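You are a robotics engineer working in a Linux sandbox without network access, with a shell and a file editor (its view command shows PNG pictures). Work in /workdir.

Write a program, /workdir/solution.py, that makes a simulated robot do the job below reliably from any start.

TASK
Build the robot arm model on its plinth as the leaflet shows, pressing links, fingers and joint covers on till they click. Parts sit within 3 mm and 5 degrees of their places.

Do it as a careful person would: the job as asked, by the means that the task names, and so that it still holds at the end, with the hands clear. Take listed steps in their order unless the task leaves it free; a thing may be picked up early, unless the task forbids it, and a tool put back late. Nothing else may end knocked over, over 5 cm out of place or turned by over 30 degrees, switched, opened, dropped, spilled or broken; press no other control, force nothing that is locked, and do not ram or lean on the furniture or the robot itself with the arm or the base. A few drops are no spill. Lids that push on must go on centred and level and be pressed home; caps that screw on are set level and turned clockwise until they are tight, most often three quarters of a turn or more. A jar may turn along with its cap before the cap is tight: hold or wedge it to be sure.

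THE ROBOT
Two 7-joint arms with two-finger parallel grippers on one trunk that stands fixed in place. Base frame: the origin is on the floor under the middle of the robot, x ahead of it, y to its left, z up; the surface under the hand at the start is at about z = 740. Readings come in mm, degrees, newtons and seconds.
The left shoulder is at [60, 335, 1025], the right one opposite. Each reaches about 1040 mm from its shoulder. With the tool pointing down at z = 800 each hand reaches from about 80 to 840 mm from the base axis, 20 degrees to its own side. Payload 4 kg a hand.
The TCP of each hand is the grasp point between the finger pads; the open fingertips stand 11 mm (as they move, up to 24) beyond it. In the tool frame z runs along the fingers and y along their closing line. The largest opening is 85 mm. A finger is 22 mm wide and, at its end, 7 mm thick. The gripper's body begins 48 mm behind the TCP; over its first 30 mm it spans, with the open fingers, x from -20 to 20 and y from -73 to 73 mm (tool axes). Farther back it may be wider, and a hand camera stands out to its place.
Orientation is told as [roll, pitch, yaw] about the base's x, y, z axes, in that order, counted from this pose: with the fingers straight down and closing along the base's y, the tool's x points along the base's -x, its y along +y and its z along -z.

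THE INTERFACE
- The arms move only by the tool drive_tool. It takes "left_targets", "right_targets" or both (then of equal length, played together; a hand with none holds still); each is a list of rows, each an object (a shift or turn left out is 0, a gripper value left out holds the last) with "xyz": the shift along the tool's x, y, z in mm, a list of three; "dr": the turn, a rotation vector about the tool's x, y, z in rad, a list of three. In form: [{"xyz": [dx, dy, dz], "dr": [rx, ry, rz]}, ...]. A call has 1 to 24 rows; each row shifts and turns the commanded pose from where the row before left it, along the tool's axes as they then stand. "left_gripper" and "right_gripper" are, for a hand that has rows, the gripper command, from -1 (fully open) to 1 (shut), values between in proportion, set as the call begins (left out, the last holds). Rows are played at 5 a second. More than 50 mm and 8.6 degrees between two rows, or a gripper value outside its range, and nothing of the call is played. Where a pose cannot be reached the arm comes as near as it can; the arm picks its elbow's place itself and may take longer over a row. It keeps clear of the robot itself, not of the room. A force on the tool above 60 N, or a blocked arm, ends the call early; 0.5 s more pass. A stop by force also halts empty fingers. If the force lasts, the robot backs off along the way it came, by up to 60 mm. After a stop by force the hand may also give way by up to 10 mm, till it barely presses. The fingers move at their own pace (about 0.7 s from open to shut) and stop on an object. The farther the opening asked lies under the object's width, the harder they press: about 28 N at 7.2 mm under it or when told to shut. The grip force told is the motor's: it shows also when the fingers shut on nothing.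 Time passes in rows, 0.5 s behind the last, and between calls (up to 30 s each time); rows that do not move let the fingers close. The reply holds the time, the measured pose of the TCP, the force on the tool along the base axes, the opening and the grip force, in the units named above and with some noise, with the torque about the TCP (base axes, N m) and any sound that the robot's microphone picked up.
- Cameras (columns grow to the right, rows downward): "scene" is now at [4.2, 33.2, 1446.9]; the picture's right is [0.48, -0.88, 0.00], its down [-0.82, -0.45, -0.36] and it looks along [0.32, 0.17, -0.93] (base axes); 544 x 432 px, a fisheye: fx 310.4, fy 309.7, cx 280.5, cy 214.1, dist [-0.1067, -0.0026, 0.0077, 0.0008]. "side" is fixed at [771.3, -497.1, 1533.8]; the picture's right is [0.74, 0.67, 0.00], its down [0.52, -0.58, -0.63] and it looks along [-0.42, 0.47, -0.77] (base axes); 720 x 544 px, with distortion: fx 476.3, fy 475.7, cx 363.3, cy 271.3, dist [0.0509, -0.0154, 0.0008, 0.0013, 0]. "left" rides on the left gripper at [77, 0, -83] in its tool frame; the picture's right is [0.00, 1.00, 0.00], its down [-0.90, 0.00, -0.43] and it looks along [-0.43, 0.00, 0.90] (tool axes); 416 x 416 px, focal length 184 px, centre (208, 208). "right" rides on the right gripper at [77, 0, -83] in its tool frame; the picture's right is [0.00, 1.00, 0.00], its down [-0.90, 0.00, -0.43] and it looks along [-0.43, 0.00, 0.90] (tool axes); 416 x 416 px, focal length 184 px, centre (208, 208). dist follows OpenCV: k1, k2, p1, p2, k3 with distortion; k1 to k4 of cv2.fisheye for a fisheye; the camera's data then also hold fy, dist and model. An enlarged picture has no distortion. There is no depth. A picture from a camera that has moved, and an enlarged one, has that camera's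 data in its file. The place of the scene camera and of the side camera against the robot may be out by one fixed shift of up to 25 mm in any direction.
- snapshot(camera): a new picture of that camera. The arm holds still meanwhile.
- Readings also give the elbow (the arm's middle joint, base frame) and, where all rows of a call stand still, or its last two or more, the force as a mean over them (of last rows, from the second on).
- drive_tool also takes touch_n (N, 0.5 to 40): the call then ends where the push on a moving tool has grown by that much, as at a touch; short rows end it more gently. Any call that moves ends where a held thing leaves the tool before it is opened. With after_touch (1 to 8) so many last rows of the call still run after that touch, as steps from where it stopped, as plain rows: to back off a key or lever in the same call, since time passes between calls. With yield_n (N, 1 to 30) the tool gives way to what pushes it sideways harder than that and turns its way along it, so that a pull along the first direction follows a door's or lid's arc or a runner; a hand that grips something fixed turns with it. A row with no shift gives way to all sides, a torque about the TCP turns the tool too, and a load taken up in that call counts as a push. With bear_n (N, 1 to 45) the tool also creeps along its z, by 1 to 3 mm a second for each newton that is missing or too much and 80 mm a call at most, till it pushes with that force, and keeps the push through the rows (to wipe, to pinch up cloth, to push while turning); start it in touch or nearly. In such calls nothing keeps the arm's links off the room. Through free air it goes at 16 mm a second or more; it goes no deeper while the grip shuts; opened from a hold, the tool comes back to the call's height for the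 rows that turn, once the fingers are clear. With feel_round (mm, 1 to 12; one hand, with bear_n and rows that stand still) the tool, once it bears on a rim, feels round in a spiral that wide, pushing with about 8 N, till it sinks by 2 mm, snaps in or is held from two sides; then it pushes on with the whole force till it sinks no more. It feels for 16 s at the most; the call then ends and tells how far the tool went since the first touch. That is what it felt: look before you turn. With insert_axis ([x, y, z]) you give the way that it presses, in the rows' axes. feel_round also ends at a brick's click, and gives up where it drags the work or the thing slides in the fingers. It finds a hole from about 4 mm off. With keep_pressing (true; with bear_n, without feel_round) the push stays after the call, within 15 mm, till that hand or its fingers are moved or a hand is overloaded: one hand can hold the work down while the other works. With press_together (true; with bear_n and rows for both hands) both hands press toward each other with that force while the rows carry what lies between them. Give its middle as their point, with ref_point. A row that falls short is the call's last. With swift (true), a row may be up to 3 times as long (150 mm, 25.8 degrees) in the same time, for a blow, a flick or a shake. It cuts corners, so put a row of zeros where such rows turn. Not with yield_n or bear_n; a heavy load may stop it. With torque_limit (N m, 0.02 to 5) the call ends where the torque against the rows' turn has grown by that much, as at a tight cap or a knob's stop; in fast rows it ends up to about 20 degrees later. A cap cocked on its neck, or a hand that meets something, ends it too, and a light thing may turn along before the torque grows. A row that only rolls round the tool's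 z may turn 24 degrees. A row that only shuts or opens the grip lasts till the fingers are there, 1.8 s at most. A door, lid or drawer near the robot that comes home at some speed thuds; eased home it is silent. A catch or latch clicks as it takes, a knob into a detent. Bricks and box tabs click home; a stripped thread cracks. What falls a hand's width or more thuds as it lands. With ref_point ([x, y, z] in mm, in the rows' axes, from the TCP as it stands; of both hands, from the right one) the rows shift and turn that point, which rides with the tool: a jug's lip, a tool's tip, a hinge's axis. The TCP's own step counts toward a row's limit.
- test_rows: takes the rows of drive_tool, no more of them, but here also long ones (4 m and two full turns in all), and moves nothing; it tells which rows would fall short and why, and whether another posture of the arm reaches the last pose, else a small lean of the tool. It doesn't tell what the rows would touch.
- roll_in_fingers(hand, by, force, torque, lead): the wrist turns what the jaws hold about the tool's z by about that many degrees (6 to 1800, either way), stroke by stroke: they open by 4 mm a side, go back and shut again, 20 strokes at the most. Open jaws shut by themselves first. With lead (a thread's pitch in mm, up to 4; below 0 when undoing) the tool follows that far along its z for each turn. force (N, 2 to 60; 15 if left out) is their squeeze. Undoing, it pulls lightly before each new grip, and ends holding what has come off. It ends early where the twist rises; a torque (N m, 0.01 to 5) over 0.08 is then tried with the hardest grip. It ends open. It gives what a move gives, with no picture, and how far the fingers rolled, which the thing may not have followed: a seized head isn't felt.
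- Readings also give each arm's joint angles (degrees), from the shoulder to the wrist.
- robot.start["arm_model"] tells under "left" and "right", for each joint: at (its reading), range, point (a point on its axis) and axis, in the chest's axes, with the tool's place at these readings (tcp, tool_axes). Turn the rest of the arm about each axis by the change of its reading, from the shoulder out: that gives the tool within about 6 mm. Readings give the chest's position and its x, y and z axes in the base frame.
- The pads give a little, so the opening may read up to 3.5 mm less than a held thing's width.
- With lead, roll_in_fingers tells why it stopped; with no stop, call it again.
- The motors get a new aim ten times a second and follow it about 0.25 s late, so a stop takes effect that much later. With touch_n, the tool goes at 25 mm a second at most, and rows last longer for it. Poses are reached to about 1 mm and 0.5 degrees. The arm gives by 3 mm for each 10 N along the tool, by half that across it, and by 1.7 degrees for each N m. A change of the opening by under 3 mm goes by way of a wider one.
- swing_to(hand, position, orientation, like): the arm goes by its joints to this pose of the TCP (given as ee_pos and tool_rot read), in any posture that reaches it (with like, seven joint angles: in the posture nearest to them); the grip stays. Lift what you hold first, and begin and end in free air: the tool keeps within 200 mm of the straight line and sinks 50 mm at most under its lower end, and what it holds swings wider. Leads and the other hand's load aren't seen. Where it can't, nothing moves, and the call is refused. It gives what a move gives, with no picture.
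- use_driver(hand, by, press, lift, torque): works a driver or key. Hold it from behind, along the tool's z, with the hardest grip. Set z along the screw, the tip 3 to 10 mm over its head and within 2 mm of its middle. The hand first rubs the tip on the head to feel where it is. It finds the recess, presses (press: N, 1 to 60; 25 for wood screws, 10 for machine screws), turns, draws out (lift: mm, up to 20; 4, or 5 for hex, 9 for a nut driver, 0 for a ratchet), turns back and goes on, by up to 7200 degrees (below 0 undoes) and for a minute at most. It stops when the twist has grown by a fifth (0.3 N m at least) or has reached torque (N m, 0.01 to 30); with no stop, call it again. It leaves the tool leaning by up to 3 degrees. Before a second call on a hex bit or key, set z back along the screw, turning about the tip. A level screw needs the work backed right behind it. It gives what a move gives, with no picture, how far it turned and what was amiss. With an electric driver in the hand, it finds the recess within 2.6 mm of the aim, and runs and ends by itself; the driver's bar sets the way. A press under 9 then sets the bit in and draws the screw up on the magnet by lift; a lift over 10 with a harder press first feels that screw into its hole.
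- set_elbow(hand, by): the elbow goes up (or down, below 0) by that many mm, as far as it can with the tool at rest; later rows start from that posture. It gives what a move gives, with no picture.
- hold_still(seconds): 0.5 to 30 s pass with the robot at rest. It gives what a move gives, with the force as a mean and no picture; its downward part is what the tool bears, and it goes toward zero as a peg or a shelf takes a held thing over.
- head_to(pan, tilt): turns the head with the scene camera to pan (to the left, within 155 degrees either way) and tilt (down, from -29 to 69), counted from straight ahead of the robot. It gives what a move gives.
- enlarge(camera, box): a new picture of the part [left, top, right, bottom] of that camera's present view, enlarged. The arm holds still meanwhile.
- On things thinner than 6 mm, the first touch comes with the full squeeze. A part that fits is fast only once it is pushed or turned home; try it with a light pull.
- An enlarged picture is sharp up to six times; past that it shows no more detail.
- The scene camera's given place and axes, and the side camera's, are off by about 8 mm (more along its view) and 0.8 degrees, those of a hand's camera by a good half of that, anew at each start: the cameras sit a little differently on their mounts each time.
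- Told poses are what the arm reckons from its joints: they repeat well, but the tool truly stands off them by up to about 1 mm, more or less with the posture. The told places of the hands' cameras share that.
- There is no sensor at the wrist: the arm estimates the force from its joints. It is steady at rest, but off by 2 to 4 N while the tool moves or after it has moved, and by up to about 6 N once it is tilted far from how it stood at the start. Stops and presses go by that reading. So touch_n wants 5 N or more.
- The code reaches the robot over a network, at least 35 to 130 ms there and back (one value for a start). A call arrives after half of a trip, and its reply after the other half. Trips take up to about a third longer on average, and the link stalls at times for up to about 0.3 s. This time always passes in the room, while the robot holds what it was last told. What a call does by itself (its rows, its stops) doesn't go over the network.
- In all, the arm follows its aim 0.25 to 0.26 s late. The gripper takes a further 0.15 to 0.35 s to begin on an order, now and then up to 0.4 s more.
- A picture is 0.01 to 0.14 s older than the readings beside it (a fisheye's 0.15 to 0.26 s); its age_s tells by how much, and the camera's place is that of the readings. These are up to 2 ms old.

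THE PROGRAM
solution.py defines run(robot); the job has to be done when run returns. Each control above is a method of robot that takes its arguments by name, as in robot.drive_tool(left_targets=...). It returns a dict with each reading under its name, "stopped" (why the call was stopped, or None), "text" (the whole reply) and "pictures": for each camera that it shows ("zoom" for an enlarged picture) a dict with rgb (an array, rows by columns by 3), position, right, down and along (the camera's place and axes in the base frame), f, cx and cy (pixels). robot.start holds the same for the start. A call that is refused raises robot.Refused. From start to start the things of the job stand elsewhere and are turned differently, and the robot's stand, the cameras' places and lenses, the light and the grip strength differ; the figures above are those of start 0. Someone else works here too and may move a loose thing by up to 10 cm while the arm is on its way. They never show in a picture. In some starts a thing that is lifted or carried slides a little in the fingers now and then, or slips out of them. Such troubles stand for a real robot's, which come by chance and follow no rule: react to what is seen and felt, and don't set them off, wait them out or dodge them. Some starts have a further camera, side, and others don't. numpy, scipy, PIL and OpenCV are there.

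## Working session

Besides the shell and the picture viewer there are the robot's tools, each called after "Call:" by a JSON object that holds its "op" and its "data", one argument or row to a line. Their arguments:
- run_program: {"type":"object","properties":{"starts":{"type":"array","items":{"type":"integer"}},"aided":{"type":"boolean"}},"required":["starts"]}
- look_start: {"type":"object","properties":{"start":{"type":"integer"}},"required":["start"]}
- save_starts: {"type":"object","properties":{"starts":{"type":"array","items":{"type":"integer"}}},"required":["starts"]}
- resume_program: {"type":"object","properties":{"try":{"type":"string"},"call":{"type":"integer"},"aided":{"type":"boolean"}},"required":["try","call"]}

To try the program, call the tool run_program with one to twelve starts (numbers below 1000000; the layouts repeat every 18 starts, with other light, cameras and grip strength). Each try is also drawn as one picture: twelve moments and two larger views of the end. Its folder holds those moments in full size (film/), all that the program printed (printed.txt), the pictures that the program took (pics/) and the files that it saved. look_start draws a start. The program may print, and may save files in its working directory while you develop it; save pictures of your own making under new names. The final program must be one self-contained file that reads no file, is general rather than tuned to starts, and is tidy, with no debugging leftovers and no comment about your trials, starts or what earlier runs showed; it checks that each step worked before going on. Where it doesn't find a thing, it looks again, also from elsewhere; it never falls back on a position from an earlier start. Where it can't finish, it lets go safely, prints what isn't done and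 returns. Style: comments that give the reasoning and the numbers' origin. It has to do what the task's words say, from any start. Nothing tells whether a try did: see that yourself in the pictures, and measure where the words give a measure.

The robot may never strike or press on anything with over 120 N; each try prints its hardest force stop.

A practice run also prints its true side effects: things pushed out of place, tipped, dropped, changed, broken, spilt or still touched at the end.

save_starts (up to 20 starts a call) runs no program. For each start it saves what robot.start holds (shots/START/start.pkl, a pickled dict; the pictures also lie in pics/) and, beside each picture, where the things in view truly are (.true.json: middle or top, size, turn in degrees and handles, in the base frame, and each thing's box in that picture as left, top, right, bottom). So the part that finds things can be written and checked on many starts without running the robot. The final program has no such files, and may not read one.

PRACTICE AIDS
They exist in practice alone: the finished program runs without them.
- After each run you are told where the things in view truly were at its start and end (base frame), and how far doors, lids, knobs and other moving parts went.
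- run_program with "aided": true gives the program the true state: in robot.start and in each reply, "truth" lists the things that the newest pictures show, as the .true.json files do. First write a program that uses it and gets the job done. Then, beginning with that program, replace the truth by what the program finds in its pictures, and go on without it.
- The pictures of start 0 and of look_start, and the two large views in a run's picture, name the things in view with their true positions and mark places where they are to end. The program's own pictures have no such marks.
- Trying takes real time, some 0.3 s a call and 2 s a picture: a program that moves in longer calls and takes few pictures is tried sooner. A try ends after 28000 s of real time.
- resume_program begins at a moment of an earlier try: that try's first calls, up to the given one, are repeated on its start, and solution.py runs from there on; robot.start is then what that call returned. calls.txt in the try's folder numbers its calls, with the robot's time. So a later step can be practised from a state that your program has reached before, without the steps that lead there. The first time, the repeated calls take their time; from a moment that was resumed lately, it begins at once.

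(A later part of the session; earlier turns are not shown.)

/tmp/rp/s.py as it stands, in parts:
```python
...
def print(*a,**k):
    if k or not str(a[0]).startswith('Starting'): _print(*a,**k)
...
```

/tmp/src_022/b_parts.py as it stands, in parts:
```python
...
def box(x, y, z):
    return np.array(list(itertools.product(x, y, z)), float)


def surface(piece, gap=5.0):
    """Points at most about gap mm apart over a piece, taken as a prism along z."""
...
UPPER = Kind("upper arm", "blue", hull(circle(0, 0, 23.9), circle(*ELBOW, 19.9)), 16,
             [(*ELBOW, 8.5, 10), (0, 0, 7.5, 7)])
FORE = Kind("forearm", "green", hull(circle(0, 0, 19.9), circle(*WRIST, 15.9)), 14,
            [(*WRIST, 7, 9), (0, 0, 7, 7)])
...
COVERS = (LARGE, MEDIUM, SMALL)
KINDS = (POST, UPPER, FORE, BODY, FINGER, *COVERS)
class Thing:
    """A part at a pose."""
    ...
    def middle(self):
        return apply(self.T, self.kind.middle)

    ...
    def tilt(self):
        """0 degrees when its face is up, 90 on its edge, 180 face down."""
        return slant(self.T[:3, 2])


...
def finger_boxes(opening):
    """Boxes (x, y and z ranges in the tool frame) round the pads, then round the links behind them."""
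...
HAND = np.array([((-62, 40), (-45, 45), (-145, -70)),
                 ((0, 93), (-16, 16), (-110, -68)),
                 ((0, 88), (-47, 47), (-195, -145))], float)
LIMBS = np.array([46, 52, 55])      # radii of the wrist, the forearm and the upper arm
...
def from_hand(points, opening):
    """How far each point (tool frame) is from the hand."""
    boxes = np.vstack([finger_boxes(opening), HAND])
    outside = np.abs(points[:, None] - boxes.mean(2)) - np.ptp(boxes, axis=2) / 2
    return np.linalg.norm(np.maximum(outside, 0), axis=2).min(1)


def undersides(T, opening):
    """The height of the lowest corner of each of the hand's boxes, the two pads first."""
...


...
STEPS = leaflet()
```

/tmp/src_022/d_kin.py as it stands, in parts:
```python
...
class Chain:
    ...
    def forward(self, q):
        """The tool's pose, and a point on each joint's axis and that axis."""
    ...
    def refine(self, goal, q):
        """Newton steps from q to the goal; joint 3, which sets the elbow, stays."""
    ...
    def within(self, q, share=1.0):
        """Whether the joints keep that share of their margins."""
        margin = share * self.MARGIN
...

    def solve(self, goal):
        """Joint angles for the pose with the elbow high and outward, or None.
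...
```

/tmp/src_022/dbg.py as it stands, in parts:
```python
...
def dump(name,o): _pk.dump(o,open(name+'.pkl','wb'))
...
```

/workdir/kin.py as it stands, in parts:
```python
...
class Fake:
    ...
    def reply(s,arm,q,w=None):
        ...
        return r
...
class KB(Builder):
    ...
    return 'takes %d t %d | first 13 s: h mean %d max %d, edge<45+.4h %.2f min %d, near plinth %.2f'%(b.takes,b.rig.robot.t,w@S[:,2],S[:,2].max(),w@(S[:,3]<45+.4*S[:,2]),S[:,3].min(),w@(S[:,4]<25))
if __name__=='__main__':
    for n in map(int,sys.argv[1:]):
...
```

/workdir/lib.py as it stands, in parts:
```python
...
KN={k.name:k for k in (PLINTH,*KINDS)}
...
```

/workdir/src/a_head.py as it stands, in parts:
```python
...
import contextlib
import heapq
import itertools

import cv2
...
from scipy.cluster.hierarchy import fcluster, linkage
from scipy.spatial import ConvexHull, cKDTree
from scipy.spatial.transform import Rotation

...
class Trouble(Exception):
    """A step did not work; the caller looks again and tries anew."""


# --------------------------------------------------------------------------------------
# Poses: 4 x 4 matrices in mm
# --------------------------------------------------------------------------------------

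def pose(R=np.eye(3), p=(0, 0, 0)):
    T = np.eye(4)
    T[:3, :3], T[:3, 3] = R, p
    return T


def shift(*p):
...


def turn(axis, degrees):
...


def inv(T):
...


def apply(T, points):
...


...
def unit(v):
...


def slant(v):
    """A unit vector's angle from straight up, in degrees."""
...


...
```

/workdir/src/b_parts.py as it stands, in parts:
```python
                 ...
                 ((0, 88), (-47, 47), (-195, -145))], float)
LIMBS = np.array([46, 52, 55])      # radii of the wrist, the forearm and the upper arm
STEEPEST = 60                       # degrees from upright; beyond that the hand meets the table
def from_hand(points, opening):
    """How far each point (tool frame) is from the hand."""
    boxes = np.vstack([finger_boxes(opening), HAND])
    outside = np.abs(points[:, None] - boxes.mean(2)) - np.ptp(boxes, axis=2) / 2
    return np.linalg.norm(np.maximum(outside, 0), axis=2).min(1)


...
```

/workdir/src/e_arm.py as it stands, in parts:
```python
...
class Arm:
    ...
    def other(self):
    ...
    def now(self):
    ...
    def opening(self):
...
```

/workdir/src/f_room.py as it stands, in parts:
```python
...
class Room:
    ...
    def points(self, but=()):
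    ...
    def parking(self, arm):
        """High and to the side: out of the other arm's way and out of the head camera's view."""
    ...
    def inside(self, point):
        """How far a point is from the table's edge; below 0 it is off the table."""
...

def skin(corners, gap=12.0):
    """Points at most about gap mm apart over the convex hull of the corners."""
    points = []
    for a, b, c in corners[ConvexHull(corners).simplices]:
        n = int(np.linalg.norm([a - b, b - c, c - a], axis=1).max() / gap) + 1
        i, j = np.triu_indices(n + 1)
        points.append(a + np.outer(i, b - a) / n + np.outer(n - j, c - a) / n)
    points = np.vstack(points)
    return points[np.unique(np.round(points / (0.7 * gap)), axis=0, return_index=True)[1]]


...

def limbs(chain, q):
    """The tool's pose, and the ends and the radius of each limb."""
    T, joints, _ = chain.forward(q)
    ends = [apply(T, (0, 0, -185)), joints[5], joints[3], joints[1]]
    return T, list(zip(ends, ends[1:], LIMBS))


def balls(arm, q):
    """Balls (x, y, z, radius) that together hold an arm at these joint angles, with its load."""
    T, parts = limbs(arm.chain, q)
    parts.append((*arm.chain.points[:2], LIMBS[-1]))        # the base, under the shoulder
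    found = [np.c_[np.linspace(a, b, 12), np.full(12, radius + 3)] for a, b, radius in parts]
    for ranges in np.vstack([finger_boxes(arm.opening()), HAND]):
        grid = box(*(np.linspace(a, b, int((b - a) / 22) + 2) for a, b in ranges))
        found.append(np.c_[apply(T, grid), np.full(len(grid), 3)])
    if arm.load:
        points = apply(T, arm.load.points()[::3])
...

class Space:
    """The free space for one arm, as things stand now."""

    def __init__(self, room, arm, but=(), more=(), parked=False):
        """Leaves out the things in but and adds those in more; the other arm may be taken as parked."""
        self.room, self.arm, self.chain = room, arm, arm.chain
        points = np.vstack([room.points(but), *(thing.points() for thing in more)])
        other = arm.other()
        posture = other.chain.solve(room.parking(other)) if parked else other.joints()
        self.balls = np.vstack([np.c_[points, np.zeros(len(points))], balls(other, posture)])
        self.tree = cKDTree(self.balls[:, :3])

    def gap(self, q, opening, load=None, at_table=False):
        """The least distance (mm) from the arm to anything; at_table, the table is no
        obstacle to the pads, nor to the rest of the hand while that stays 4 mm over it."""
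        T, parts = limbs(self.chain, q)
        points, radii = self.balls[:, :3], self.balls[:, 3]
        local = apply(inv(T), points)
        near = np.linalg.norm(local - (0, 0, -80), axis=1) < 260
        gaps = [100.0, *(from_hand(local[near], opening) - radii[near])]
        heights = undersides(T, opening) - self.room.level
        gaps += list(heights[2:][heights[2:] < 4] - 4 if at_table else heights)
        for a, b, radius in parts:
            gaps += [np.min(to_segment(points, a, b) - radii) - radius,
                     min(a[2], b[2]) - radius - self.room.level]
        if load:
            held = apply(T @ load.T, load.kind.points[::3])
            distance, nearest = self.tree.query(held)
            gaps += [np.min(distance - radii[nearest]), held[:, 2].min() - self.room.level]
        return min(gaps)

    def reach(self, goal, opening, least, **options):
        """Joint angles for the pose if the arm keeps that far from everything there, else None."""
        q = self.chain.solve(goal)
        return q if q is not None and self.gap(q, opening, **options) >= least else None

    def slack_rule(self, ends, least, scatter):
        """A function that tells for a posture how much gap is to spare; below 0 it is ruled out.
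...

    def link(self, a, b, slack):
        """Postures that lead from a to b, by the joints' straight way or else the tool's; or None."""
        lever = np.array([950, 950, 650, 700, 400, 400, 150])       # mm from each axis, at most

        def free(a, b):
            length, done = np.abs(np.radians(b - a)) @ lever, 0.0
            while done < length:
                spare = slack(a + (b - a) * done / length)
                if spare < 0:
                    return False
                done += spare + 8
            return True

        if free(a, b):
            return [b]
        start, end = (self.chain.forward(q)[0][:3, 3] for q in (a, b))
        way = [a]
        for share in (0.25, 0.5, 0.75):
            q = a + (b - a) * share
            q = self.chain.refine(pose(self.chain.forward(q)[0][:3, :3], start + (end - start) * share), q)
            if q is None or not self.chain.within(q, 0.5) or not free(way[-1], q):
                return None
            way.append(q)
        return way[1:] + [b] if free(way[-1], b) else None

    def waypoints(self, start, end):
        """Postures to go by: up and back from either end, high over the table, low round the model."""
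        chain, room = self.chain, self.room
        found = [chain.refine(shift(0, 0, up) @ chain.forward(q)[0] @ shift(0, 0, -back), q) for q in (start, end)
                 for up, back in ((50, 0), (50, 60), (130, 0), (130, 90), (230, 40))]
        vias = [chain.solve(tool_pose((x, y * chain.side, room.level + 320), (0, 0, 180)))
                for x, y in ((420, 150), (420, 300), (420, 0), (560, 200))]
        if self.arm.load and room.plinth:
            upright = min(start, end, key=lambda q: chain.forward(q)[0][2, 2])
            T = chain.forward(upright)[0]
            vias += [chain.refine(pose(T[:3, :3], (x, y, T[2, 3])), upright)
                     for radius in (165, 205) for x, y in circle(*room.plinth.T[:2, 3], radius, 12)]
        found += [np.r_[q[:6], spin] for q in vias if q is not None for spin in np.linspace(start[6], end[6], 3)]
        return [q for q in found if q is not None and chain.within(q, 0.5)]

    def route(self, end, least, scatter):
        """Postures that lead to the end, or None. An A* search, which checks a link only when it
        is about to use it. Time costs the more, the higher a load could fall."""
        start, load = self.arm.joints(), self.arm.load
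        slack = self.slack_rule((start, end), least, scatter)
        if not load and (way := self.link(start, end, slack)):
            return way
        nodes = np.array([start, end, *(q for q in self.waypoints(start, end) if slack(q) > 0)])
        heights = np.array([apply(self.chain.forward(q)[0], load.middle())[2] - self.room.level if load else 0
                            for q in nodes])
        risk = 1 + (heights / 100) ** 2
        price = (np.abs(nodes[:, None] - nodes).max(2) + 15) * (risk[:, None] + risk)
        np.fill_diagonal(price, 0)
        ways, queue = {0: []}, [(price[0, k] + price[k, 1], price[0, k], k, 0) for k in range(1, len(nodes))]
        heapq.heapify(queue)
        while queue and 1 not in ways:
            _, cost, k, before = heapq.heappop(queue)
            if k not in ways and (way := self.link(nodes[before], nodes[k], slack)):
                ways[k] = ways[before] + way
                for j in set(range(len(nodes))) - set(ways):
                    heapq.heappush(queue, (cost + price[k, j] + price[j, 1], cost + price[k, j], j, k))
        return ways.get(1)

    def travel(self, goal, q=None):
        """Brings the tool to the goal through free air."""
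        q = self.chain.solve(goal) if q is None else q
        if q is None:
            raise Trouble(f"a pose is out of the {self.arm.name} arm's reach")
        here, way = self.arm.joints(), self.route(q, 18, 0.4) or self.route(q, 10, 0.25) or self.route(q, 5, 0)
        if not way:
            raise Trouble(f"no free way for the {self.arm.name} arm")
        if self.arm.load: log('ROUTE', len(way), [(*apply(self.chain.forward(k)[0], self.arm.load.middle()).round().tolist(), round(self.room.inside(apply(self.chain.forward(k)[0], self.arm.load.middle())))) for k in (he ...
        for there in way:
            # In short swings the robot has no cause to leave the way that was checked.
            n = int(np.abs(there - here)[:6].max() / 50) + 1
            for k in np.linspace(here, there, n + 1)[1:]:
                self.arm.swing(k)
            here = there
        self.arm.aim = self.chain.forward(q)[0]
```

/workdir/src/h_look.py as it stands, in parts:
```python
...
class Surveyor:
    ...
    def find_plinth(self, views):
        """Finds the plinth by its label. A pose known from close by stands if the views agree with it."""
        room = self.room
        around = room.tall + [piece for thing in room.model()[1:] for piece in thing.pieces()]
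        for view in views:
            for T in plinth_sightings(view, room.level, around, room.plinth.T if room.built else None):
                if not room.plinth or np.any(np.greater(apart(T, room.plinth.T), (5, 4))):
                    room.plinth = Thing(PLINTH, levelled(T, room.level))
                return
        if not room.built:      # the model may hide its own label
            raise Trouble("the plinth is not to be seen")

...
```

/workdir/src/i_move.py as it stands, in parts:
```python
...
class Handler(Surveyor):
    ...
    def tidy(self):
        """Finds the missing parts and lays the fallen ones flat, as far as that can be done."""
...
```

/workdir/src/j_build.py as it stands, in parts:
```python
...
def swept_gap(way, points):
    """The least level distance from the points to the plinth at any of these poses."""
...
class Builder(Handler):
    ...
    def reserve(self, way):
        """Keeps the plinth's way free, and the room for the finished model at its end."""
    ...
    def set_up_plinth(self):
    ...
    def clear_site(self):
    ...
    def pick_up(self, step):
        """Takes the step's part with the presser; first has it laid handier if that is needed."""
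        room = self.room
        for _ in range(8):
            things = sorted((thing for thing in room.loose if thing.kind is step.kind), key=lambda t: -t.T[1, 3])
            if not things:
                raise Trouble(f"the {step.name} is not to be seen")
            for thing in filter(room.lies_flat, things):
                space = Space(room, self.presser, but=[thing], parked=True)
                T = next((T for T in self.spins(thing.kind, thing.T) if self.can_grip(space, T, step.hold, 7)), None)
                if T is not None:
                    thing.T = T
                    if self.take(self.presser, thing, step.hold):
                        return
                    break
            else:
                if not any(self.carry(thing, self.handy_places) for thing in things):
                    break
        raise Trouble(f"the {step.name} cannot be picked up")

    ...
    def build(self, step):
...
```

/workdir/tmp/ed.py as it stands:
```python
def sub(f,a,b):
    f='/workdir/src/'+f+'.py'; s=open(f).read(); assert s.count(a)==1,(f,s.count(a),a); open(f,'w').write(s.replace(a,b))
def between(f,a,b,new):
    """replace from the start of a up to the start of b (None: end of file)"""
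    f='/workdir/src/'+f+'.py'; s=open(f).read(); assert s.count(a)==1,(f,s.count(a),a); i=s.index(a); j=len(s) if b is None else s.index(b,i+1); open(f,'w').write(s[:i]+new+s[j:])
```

```bash
cd /workdir; cat > tmp/e5.py <<'E'
from ed import *
between('f_room','        other = arm.other()\n','    def reach(self','''        other = arm.other()
        T, self.others = limbs(other.chain, other.chain.solve(room.parking(other)) if parked else other.joints())
        self.points = np.vstack([points, apply(T, hand_points(other))])
        self.tree = cKDTree(self.points)

    def gap(self, q, opening, load=None, at_table=False):
        """The least distance (mm) from the arm to anything, up to 45; at_table, the table is no
        obstacle to the pads, nor to the rest of the hand while that stays 4 mm over it."""
        T, balls = limbs(self.chain, q)
        heights = undersides(T, opening) - self.room.level
        gaps = [45.0, *(heights[2:][heights[2:] < 4] - 4 if at_table else heights)]
        local = apply(inv(T), self.points)
        local = local[(np.abs(local[:, 0] - 15) < 123) & (np.abs(local[:, 1]) < 120) & (np.abs(local[:, 2] + 85) < 155)]
        gaps += [from_hand(local, opening).min(initial=45),
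                 np.min(from_hand(apply(inv(T), self.others[:, :3]), opening) - self.others[:, 3])]
        if load:
            held = apply(T @ load.T, load.kind.points[::3])
            balls = np.vstack([balls, np.c_[held, np.zeros(len(held))]])
        nearest = np.min([self.tree.query(balls[:, :3], distance_upper_bound=110)[0], balls[:, 2] - self.room.level,
                          np.min(cdist(balls[:, :3], self.others[:, :3]) - self.others[:, 3], 1)], 0)
        return min(*gaps, np.min(nearest - balls[:, 3]))

''')
between('f_room','def limbs(chain, q):','class Space:','''def limbs(chain, q):
    """The tool's pose, and balls (x, y, z, radius) that together hold the arm behind the hand."""
    T, joints, _ = chain.forward(q)
    ends = np.array([apply(T, (0, 0, -185)), joints[5], joints[3], joints[1], joints[0]])
    centres = ends[:-1] + np.linspace(0, 1, 14)[:, None, None] * np.diff(ends, axis=0)
    return T, np.c_[centres.reshape(-1, 3), np.tile(LIMBS, 14)]


def hand_points(arm):
    """Points (tool frame) all through a hand and its load."""
    boxes = np.vstack([finger_boxes(arm.opening()), HAND])
    grids = [box(*(np.linspace(a, b, int((b - a) / 16) + 2) for a, b in ranges)) for ranges in boxes]
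    return np.vstack(grids + ([arm.load.points()] if arm.load else []))


''')
sub('b_parts','''LIMBS = np.array([46, 52, 55])      # radii of the wrist, the forearm and the upper arm''','''LIMBS = np.array([47, 54, 57, 57])      # radii of the wrist, the forearm, the upper arm and its base''')
sub('b_parts','''    outside = np.abs(points[:, None] - boxes.mean(2)) - np.ptp(boxes, axis=2) / 2
    return np.linalg.norm(np.maximum(outside, 0), axis=2).min(1)
''','''    outside = (np.maximum(np.maximum(low[:, None] - along, along - high[:, None]), 0)
               for along, (low, high) in zip(points.T, boxes.transpose(1, 2, 0)))
    return np.sqrt(sum(part ** 2 for part in outside).min(0))
''')
sub('a_head','import heapq\n','')
sub('a_head','from scipy.spatial import ConvexHull, cKDTree\n','from scipy.sparse.csgraph import dijkstra\nfrom scipy.spatial import ConvexHull, cKDTree\nfrom scipy.spatial.distance import cdist\n')
between('f_room','    def link(self, a, b, slack):','    def waypoints(','''    def link(self, a, b, slack):
        """Postures that lead from a to b, by the joints' straight way or else the tool's; or None."""
        lever = np.array([950, 950, 650, 700, 400, 400, 150])       # mm from each axis, at most

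        def free(a, b):
            length, done = np.abs(np.radians(b - a)) @ lever, 0.0
            while done < length:
                spare = slack(a + (b - a) * done / length)
                if spare < 0:
                    return False
                done += spare + 8
            return True

        between = {share: a + (b - a) * share for share in (0.5, 0.25, 0.75)}
        if all(slack(q) >= 0 for q in between.values()) and free(a, b):
            return [b]
        start, end = (self.chain.forward(q)[0][:3, 3] for q in (a, b))
        for share, q in between.items():
            q = self.chain.refine(pose(self.chain.forward(q)[0][:3, :3], start + (end - start) * share), q)
            if q is None or not self.chain.within(q, 0.5) or slack(q) < 0:
                return None
            between[share] = q
        way = [between[share] for share in sorted(between)] + [b]
        return way if all(map(free, [a, *way], way)) else None

''')
between('f_room','    def route(self, end, least','    def travel(self, goal','''    def route(self, end, least, scatter):
        """Postures that lead to the end, or None. The cheapest chain of waypoints is checked, and a
        link that is blocked is struck out. Time costs the more, the higher a load could fall."""
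        start, load = self.arm.joints(), self.arm.load
        slack = self.slack_rule((start, end), least, scatter)
        if not load and (way := self.link(start, end, slack)):
            return way
        nodes = np.array([start, end, *(q for q in self.waypoints(start, end) if slack(q) > 0)])
        heights = np.array([apply(self.chain.forward(q)[0], load.middle())[2] - self.room.level if load else 0
                            for q in nodes])
        risk = 1 + (heights / 100) ** 2
        price = (cdist(nodes, nodes, "chebyshev") + 15) * (risk[:, None] + risk)
        link = functools.cache(lambda i, j: self.link(nodes[i], nodes[j], slack))
        while (after := dijkstra(price.T, indices=1, return_predecessors=True)[1])[0] >= 0:
            way, k = [], 0
            while k != 1 and link(k, after[k]):
                way, k = way + link(k, after[k]), after[k]
            if k == 1:
                return way
            price[k, after[k]] = np.inf
        return None

''')
sub('a_head','import itertools\n','import functools\nimport itertools\n')
sub('f_room','''def skin(corners, gap=12.0):''','''def skin(corners, gap=14.0):''')
E
cd tmp; python3 e5.py; cd ..; python3 --version; export OMP_NUM_THREADS=1 OPENBLAS_NUM_THREADS=1; python3 -m cProfile -o /tmp/prof kin.py 0 | cut -c1-150; python3 -c "
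import pstats; p=pstats.Stats('/tmp/prof'); p.sort_stats('cumtime').print_stats(32)" | tail -32 | cut -c1-120
```

```text
Python 3.13.15
0 ok cpu 26 [519.99 -10.  ] takes 12 t 675 | first 13 s: h mean 60 max 204, edge<45+.4h 0.00 min 66, near plinth 0.06 0 0 0 0 0 0 0 0 0 0 0
        1    0.000    0.000   26.295   26.295 <string>:2125(work)
        9    0.001    0.000   20.517    2.280 <string>:2096(build)
       42    0.001    0.000   19.393    0.462 <string>:1373(travel)
       31    0.000    0.000   18.550    0.598 <string>:1684(come_near)
       42    0.002    0.000   18.177    0.433 <string>:977(travel)
       42    0.062    0.001   17.987    0.428 <string>:955(route)
    13203    0.167    0.000   15.151    0.001 <string>:906(slack)
      686    0.019    0.000   14.911    0.022 <string>:915(link)
    13287    0.072    0.000   14.873    0.001 <string>:899(spare)
    13671    4.458    0.000   13.497    0.001 <string>:869(gap)
      655    0.003    0.000   13.344    0.020 <string>:967(<lambda>)
      293    0.052    0.000   11.399    0.039 <string>:919(free)
        9    0.000    0.000    5.604    0.623 <string>:1986(pick_up)
14549/10124    0.007    0.000    5.537    0.001 {built-in method builtins.all}
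        1    0.000    0.000    4.848    4.848 <string>:1954(set_up_plinth)
       12    0.000    0.000    4.690    0.391 kin.py:43(take)
       12    0.001    0.000    4.690    0.391 <string>:1689(take)
    40061    2.344    0.000    4.336    0.000 <string>:575(forward)
      115    0.202    0.002    3.472    0.030 <string>:860(__init__)
        1    0.010    0.010    3.204    3.204 <string>:1892(choose_site)
      118    0.003    0.000    2.993    0.025 <string>:783(points)
     2201    0.240    0.000    2.991    0.001 <string>:585(refine)
    27342    0.141    0.000    2.987    0.000 <string>:230(from_hand)
      236    0.506    0.002    2.973    0.013 <string>:826(skin)
57836/41715    0.032    0.000    2.899    0.000 {built-in method builtins.any}
    13786    0.188    0.000    2.433    0.000 <string>:842(limbs)
        2    0.000    0.000    2.158    1.079 <string>:1789(carry)
   139063    2.018    0.000    2.052    0.000 <string>:44(apply)
    27342    0.211    0.000    1.955    0.000 {built-in method builtins.sum}
     4188    0.502    0.000    1.930    0.000 <string>:1852(swept_gap)
```

```bash
cd /workdir; export OMP_NUM_THREADS=1 OPENBLAS_NUM_THREADS=1; (python3 kin.py 0 1 2 3 4 5 6 7 8 > /tmp/k1 2>&1 &); timeout 560 python3 kin.py 9 10 11 12 13 14 15 16 17; sleep 30; cat /tmp/k1
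```

```text
9 ok cpu 24 [559.99  10.  ] takes 14 t 733 | first 13 s: h mean 63 max 244, edge<45+.4h 0.00 min 65, near plinth 0.07 0 0 0 0 0 0 0 0 0 0 0 0 0
10 ok cpu 26 [539.99 -70.  ] takes 14 t 691 | first 13 s: h mean 60 max 205, edge<45+.4h 0.00 min 80, near plinth 0.03 0 0 0 0 0 0 0 0 0 0 0 0 0
11 ok cpu 20 [519.99 -10.  ] takes 14 t 667 | first 13 s: h mean 63 max 257, edge<45+.4h 0.00 min 67, near plinth 0.04 0 0 0 0 0 0 0 0 0 0 0 0 0
12 ok cpu 24 [519.99 -10.  ] takes 13 t 730 | first 13 s: h mean 54 max 109, edge<45+.4h 0.00 min 82, near plinth 0.00 0 0 0 0 0 0 0 0 0 0 0 0
13 ok cpu 23 [519.99 -10.  ] takes 13 t 656 | first 13 s: h mean 64 max 244, edge<45+.4h 0.00 min 87, near plinth 0.09 0 0 0 0 0 0 0 0 0 0 0 0
14 ok cpu 26 [539.99 -69.99] takes 16 t 712 | first 13 s: h mean 50 max 109, edge<45+.4h 0.00 min 76, near plinth 0.00 0 0 0 0 0 0 0 0 0 0 0 0 0 0 0
15 ok cpu 20 [ 499.99 -130.  ] takes 13 t 576 | first 13 s: h mean 62 max 139, edge<45+.4h 0.02 min 62, near plinth 0.03 0 20 0 0 0 0 0 0 0 0 0 0
16 ok cpu 21 [519.99 -10.  ] takes 13 t 677 | first 13 s: h mean 58 max 139, edge<45+.4h 0.00 min 73, near plinth 0.04 0 0 0 0 0 0 0 0 0 0 0 0
17 ok cpu 24 [499.99 -30.  ] takes 14 t 633 | first 13 s: h mean 67 max 244, edge<45+.4h 0.00 min 76, near plinth 0.09 0 0 0 0 0 0 0 0 0 0 0 0 0
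0 ok cpu 22 [519.99 -10.  ] takes 12 t 675 | first 13 s: h mean 60 max 204, edge<45+.4h 0.00 min 66, near plinth 0.06 0 0 0 0 0 0 0 0 0 0 0
1 ok cpu 17 [539.99  30.  ] takes 11 t 561 | first 13 s: h mean 62 max 135, edge<45+.4h 0.02 min 52, near plinth 0.04 0 0 0 0 0 0 0 0 0 0
2 ok cpu 29 [519.99 -10.  ] takes 16 t 743 | first 13 s: h mean 64 max 244, edge<45+.4h 0.00 min 105, near plinth 0.07 0 0 0 0 0 0 0 50 0 0 0 0 0 0 0
3 ok cpu 38 [499.99 -30.  ] takes 16 t 767 | first 13 s: h mean 73 max 257, edge<45+.4h 0.00 min 67, near plinth 0.07 0 50 0 0 0 0 204 0 0 0 0 0 0 0 0
4 ok cpu 15 [539.99  70.  ] takes 15 t 768 | first 13 s: h mean 56 max 133, edge<45+.4h 0.00 min 78, near plinth 0.05 0 0 0 0 0 0 0 0 0 2 0 0 0 0
5 ok cpu 23 [499.99 -30.  ] takes 12 t 610 | first 13 s: h mean 73 max 244, edge<45+.4h 0.00 min 81, near plinth 0.08 0 0 0 0 0 0 0 0 0 0 0
6 ok cpu 23 [519.99  10.  ] takes 12 t 630 | first 13 s: h mean 62 max 244, edge<45+.4h 0.00 min 79, near plinth 0.05 0 0 0 0 0 0 0 0 0 0 0
7 ok cpu 32 [519.99 -50.  ] takes 14 t 678 | first 13 s: h mean 56 max 143, edge<45+.4h 0.09 min 50, near plinth 0.04 0 0 0 0 0 0 0 0 0 108 0 0 0
8 ok cpu 22 [519.99  10.  ] takes 14 t 720 | first 13 s: h mean 65 max 244, edge<45+.4h 0.00 min 85, near plinth 0.07 0 0 0 0 0 0 0 0 0 0 0 0 0
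```

```bash
cd /workdir; cat /tmp/k1 | tail -2; ls; sed -n '/^class Space/,/^    def travel/p' src/f_room.py | head -60; sed -n '/^def run/,$p' src/j_build.py
```

```text
7 ok cpu 32 [519.99 -50.  ] takes 14 t 678 | first 13 s: h mean 56 max 143, edge<45+.4h 0.09 min 50, near plinth 0.04 0 0 0 0 0 0 0 0 0 108 0 0 0
8 ok cpu 22 [519.99  10.  ] takes 14 t 720 | first 13 s: h mean 65 max 244, edge<45+.4h 0.00 min 85, near plinth 0.07 0 0 0 0 0 0 0 0 0 0 0 0 0
__pycache__
devlib.py
final.sh
kin.py
lib.py
mk.sh
mont.py
pics
rect.py
replay.py
runs
shots
solution.py
src
start0
tmp
class Space:
    """The free space for one arm, as things stand now."""

    def __init__(self, room, arm, but=(), more=(), parked=False):
        """Leaves out the things in but and adds those in more; the other arm may be taken as parked."""
        self.room, self.arm, self.chain = room, arm, arm.chain
        points = np.vstack([room.points(but), *(thing.points() for thing in more)])
        other = arm.other()
        T, self.others = limbs(other.chain, other.chain.solve(room.parking(other)) if parked else other.joints())
        self.points = np.vstack([points, apply(T, hand_points(other))])
        self.tree = cKDTree(self.points)

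    def gap(self, q, opening, load=None, at_table=False):
        """The least distance (mm) from the arm to anything, up to 45; at_table, the table is no
        obstacle to the pads, nor to the rest of the hand while that stays 4 mm over it."""
        T, balls = limbs(self.chain, q)
        heights = undersides(T, opening) - self.room.level
        gaps = [45.0, *(heights[2:][heights[2:] < 4] - 4 if at_table else heights)]
        local = apply(inv(T), self.points)
        local = local[(np.abs(local[:, 0] - 15) < 123) & (np.abs(local[:, 1]) < 120) & (np.abs(local[:, 2] + 85) < 155)]
        gaps += [from_hand(local, opening).min(initial=45),
                 np.min(from_hand(apply(inv(T), self.others[:, :3]), opening) - self.others[:, 3])]
        if load:
            held = apply(T @ load.T, load.kind.points[::3])
            balls = np.vstack([balls, np.c_[held, np.zeros(len(held))]])
        nearest = np.min([self.tree.query(balls[:, :3], distance_upper_bound=110)[0], balls[:, 2] - self.room.level,
                          np.min(cdist(balls[:, :3], self.others[:, :3]) - self.others[:, 3], 1)], 0)
        return min(*gaps, np.min(nearest - balls[:, 3]))

    def reach(self, goal, opening, least, **options):
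        """Joint angles for the pose if the arm keeps that far from everything there, else None."""
        q = self.chain.solve(goal)
        return q if q is not None and self.gap(q, opening, **options) >= least else None

    def slack_rule(self, ends, least, scatter):
        """A function that tells for a posture how much gap is to spare; below 0 it is ruled out.

        The arm keeps least mm from everything. A load stays so far from the table's edge that it
        would not fall off, and farther when it is higher. Near the way's ends, less has to do.
        """
        arm, room = self.arm, self.room

        def spare(q):
            T, margin = self.chain.forward(q)[0], 0
            if arm.load:
                middle = apply(T, arm.load.middle())
                margin = room.inside(middle) - scatter * (110 + middle[2] - room.level)
            return T[:3, 3], np.array([self.gap(q, arm.opening(), arm.load) - least, margin])

        def slack(q):
            here, has = spare(q)
            eased = [had - (3, 10) + np.linalg.norm(here - there) / 4 for there, had in at_ends]
            gap, margin = has - np.min([(0, 0), *eased], 0)
            return gap if margin >= 0 else -1

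        at_ends = [spare(q) for q in ends]
        return slack

    def link(self, a, b, slack):
        """Postures that lead from a to b, by the joints' straight way or else the tool's; or None."""
def run(robot):
    builder = Builder(robot)
    troubles = collections.Counter()        # by the number of steps that were done
    while max(troubles.values(), default=0) < 8:
        try:
            builder.work()
            print("The model is built.")
            return
        except Exception as trouble:        # whatever it was, the way on is to look again
            troubles[len(builder.room.built)] += 1
            print(f"Starting anew after {len(builder.room.built)} parts: {trouble}")
    builder.give_up()
    print("Not done:", ", ".join(step.name for step in STEPS[len(builder.room.built):]) or "clearing the hands")
```

```bash
cd /workdir; cat > tmp/e6.py <<'E'
from ed import *
sub('a_head','''    """A step did not work; the caller looks again and tries anew."""
''','''    """A step did not work; the caller looks again and tries anew."""

    weight = 1


class Lost(Trouble):
    """Something is not to be seen anywhere. More of the same search is seldom any use."""

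    weight = 6
''')
sub('j_build','raise Trouble(f"the {step.name} is not to be seen")','raise Lost(f"the {step.name} is not to be seen")')
sub('h_look','raise Trouble("the plinth is not to be seen")','raise Lost("the plinth is not to be seen")')
sub('j_build','default=0) < 8:','default=0) < 18:')
sub('j_build','troubles[len(builder.room.built)] += 1','troubles[len(builder.room.built)] += getattr(trouble, "weight", 3)')
E
cd tmp; python3 e6.py; cd ..; cat > fall.py <<'E'
"""fall.py seed n: planning coverage for parts that fell (kinematic harness)."""
from kin import *
import copy
def stable(kind):
    P=kind.corners; com=surface(kind.solid[0]).mean(0); out=[]
    for n in np.unique(ConvexHull(P).equations[:,:3].round(3),axis=0):
        n=unit(n); ax=np.cross(n,-Z); R=turn(unit(ax) if np.linalg.norm(ax)>1e-6 else X,slant(-n))
        Q=apply(R,P); f=Q[Q[:,2]<Q[:,2].min()+.15,:2].astype(np.float32)
        if len(f)>2 and cv2.pointPolygonTest(cv2.convexHull(f),apply(R,com)[:2].tolist(),True)>(0.3 if kind in COVERS else 2):
            out.append(shift(-apply(R,kind.middle)*(1,1,0)-Q[:,2].min()*Z)@R)
    return out
ST={k:stable(k) for k in KINDS}
SITES=pickle.load(open('/workdir/tmp/sites.pkl','rb')) if glob.glob('/workdir/tmp/sites.pkl') else {}
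def sited(n):
    b=KB(n)
    if n not in SITES: b.set_up_plinth(); b.clear_site(); SITES[n]=(b.room.plinth.T,[(t.kind.name,t.T) for t in b.room.loose])
    b.room.plinth.T=SITES[n][0]; b.room.loose=[Thing(KN[k],T) for k,T in SITES[n][1]]; b.reserve([b.room.plinth.T])
    for arm in b.arms: b.rig.reading.update(b.rig.robot.reply(arm,arm.chain.solve(b.room.parking(arm)))); arm.aim=arm.now()
    return b
def scenario(seed):
    rng=np.random.default_rng(seed); n=int(rng.integers(18)); b=sited(n); room=b.room; k=int(rng.integers(9)); step=STEPS[k]
    for s in STEPS[:k+1]: room.loose.remove(next(t for t in room.loose if t.kind is s.kind))
    room.built=STEPS[:k]; kind=step.kind
    groups={}
    for T in ST[kind]: groups.setdefault(round(slant(T[:3,2])/45),[]).append(T)
    while True:
        g=list(groups.values()); g=g[rng.integers(len(g))]; mode=rng.choice(['far','near','on'],p=[.45,.45,.1])
        p=apply(room.plinth.T,rng.uniform(-1,1,3)*{'far':(260,260,0),'near':(150,130,0),'on':(70,50,0)}[mode]); p[2]=740+26*(mode=='on')
        t=Thing(kind,shift(p)@turn(Z,rng.uniform(0,360))@g[rng.integers(len(g))])
        if mode=='on' and kind in(UPPER,FORE): continue
        if mode!='on' and swept_gap([room.plinth.T],t.points())<1: continue
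        if room.inside(p)>25 and cKDTree(room.points(but=[room.plinth])).query(t.points())[0].min()>4: break
    room.loose.append(t); b.takes=0
    return b,n,step,t,mode
if __name__=='__main__':
    if sys.argv[1]=='sites':
        for n in range(18): sited(n)
        pickle.dump(SITES,open('/workdir/tmp/sites.pkl','wb')); sys.exit()
    for seed in (range(int(sys.argv[1]),int(sys.argv[2])) if len(sys.argv)==3 else map(int,sys.argv[2:])):
        b,n,step,t,mode=scenario(seed); t0=time.time(); desc='%d L%d %s %s tilt %d at %s gap %d edge %d'%(seed,n,step.name,mode,t.tilt(),apply(inv(b.room.plinth.T),t.middle())[:2].round(),swept_gap([b.room.plinth.T],t.points()),b.room.inside(t.middle()))
        try: b.tidy(); b.build(step); res='ok'
        except Trouble as e: res='TROUBLE '+str(e)
        print(desc,res,'takes',b.takes,'cpu %d'%(time.time()-t0),flush=True)
E
export OMP_NUM_THREADS=1 OPENBLAS_NUM_THREADS=1; time python3 fall.py sites; (timeout 420 python3 fall.py 0 60 > /tmp/f1 2>&1 &); timeout 420 python3 fall.py 60 120 > /tmp/f2 2>&1; cat /tmp/f1 /tmp/f2 | grep -c " ok "; cat /tmp/f1 /tmp/f2 | grep -v " ok "
```

```text
111
21 L5 medium cover near tilt 0 at [-123.   34.] gap 32 edge 427 TROUBLE the medium cover cannot be picked up takes 0 cpu 1
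40 L10 small cover on tilt 90 at [-62.  19.] gap 0 edge 347 TROUBLE the small cover cannot be picked up takes 0 cpu 0
56 L6 small cover on tilt 0 at [31.  4.] gap 0 edge 280 TROUBLE the small cover cannot be picked up takes 0 cpu 2
67 L14 gripper body near tilt 178 at [141.  57.] gap 39 edge 141 TROUBLE no free way for the left arm takes 1 cpu 10
81 L1 gripper body on tilt 90 at [15. -6.] gap 0 edge 264 TROUBLE no free way for the right arm takes 1 cpu 2
97 L2 small cover near tilt 90 at [144. -83.] gap 59 edge 172 TROUBLE no free way for the left arm takes 0 cpu 3
105 L5 outer finger far tilt 90 at [-91.   7.] gap 7 edge 394 TROUBLE the outer finger cannot be picked up takes 0 cpu 0
110 L10 large cover near tilt 0 at [-121.  -14.] gap 26 edge 402 TROUBLE the large cover cannot be picked up takes 0 cpu 1
114 L2 small cover far tilt 180 at [106.  56.] gap 18 edge 210 TROUBLE no free way for the left arm takes 2 cpu 9
real	1m20.719s
user	1m18.839s
sys	0m1.413s
```

```bash
cd /workdir && ls && wc -l src/*.py && cat final.sh mk.sh && ls runs | tail -30
```

```text
__pycache__
devlib.py
fall.py
final.sh
kin.py
lib.py
mk.sh
mont.py
pics
rect.py
replay.py
runs
shots
solution.py
src
start0
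tmp
    95 src/a_head.py
   287 src/b_parts.py
   178 src/c_vision.py
    74 src/d_kin.py
    60 src/dbg.py
   126 src/e_arm.py
   240 src/f_room.py
   210 src/g_find.py
   156 src/g_gfallen.py
   300 src/h_look.py
   165 src/i_move.py
   369 src/j_build.py
  2260 total
#!/bin/bash
# final.sh: the clean solution.py = src without the #DEV lines
cat src/[a-y]_*.py | grep -v '#DEV$' > solution.py
python3 -m py_compile solution.py && wc solution.py
#!/bin/bash
# mk.sh test.py : dev solution = src + logging + test main
cat src/[a-y]_*.py src/dbg.py $1 > solution.py
017_start6
018_start0
018_start1
018_start10
018_start3
018_start4
018_start7
018_start8
018_start9
019_start2
019_start6
019_start8
020_start12
020_start15
020_start2
021_start11
021_start13
021_start14
021_start16
021_start17
021_start3
022_start10
022_start11
022_start12
022_start13
022_start14
022_start15
022_start16
022_start17
022_start3
```

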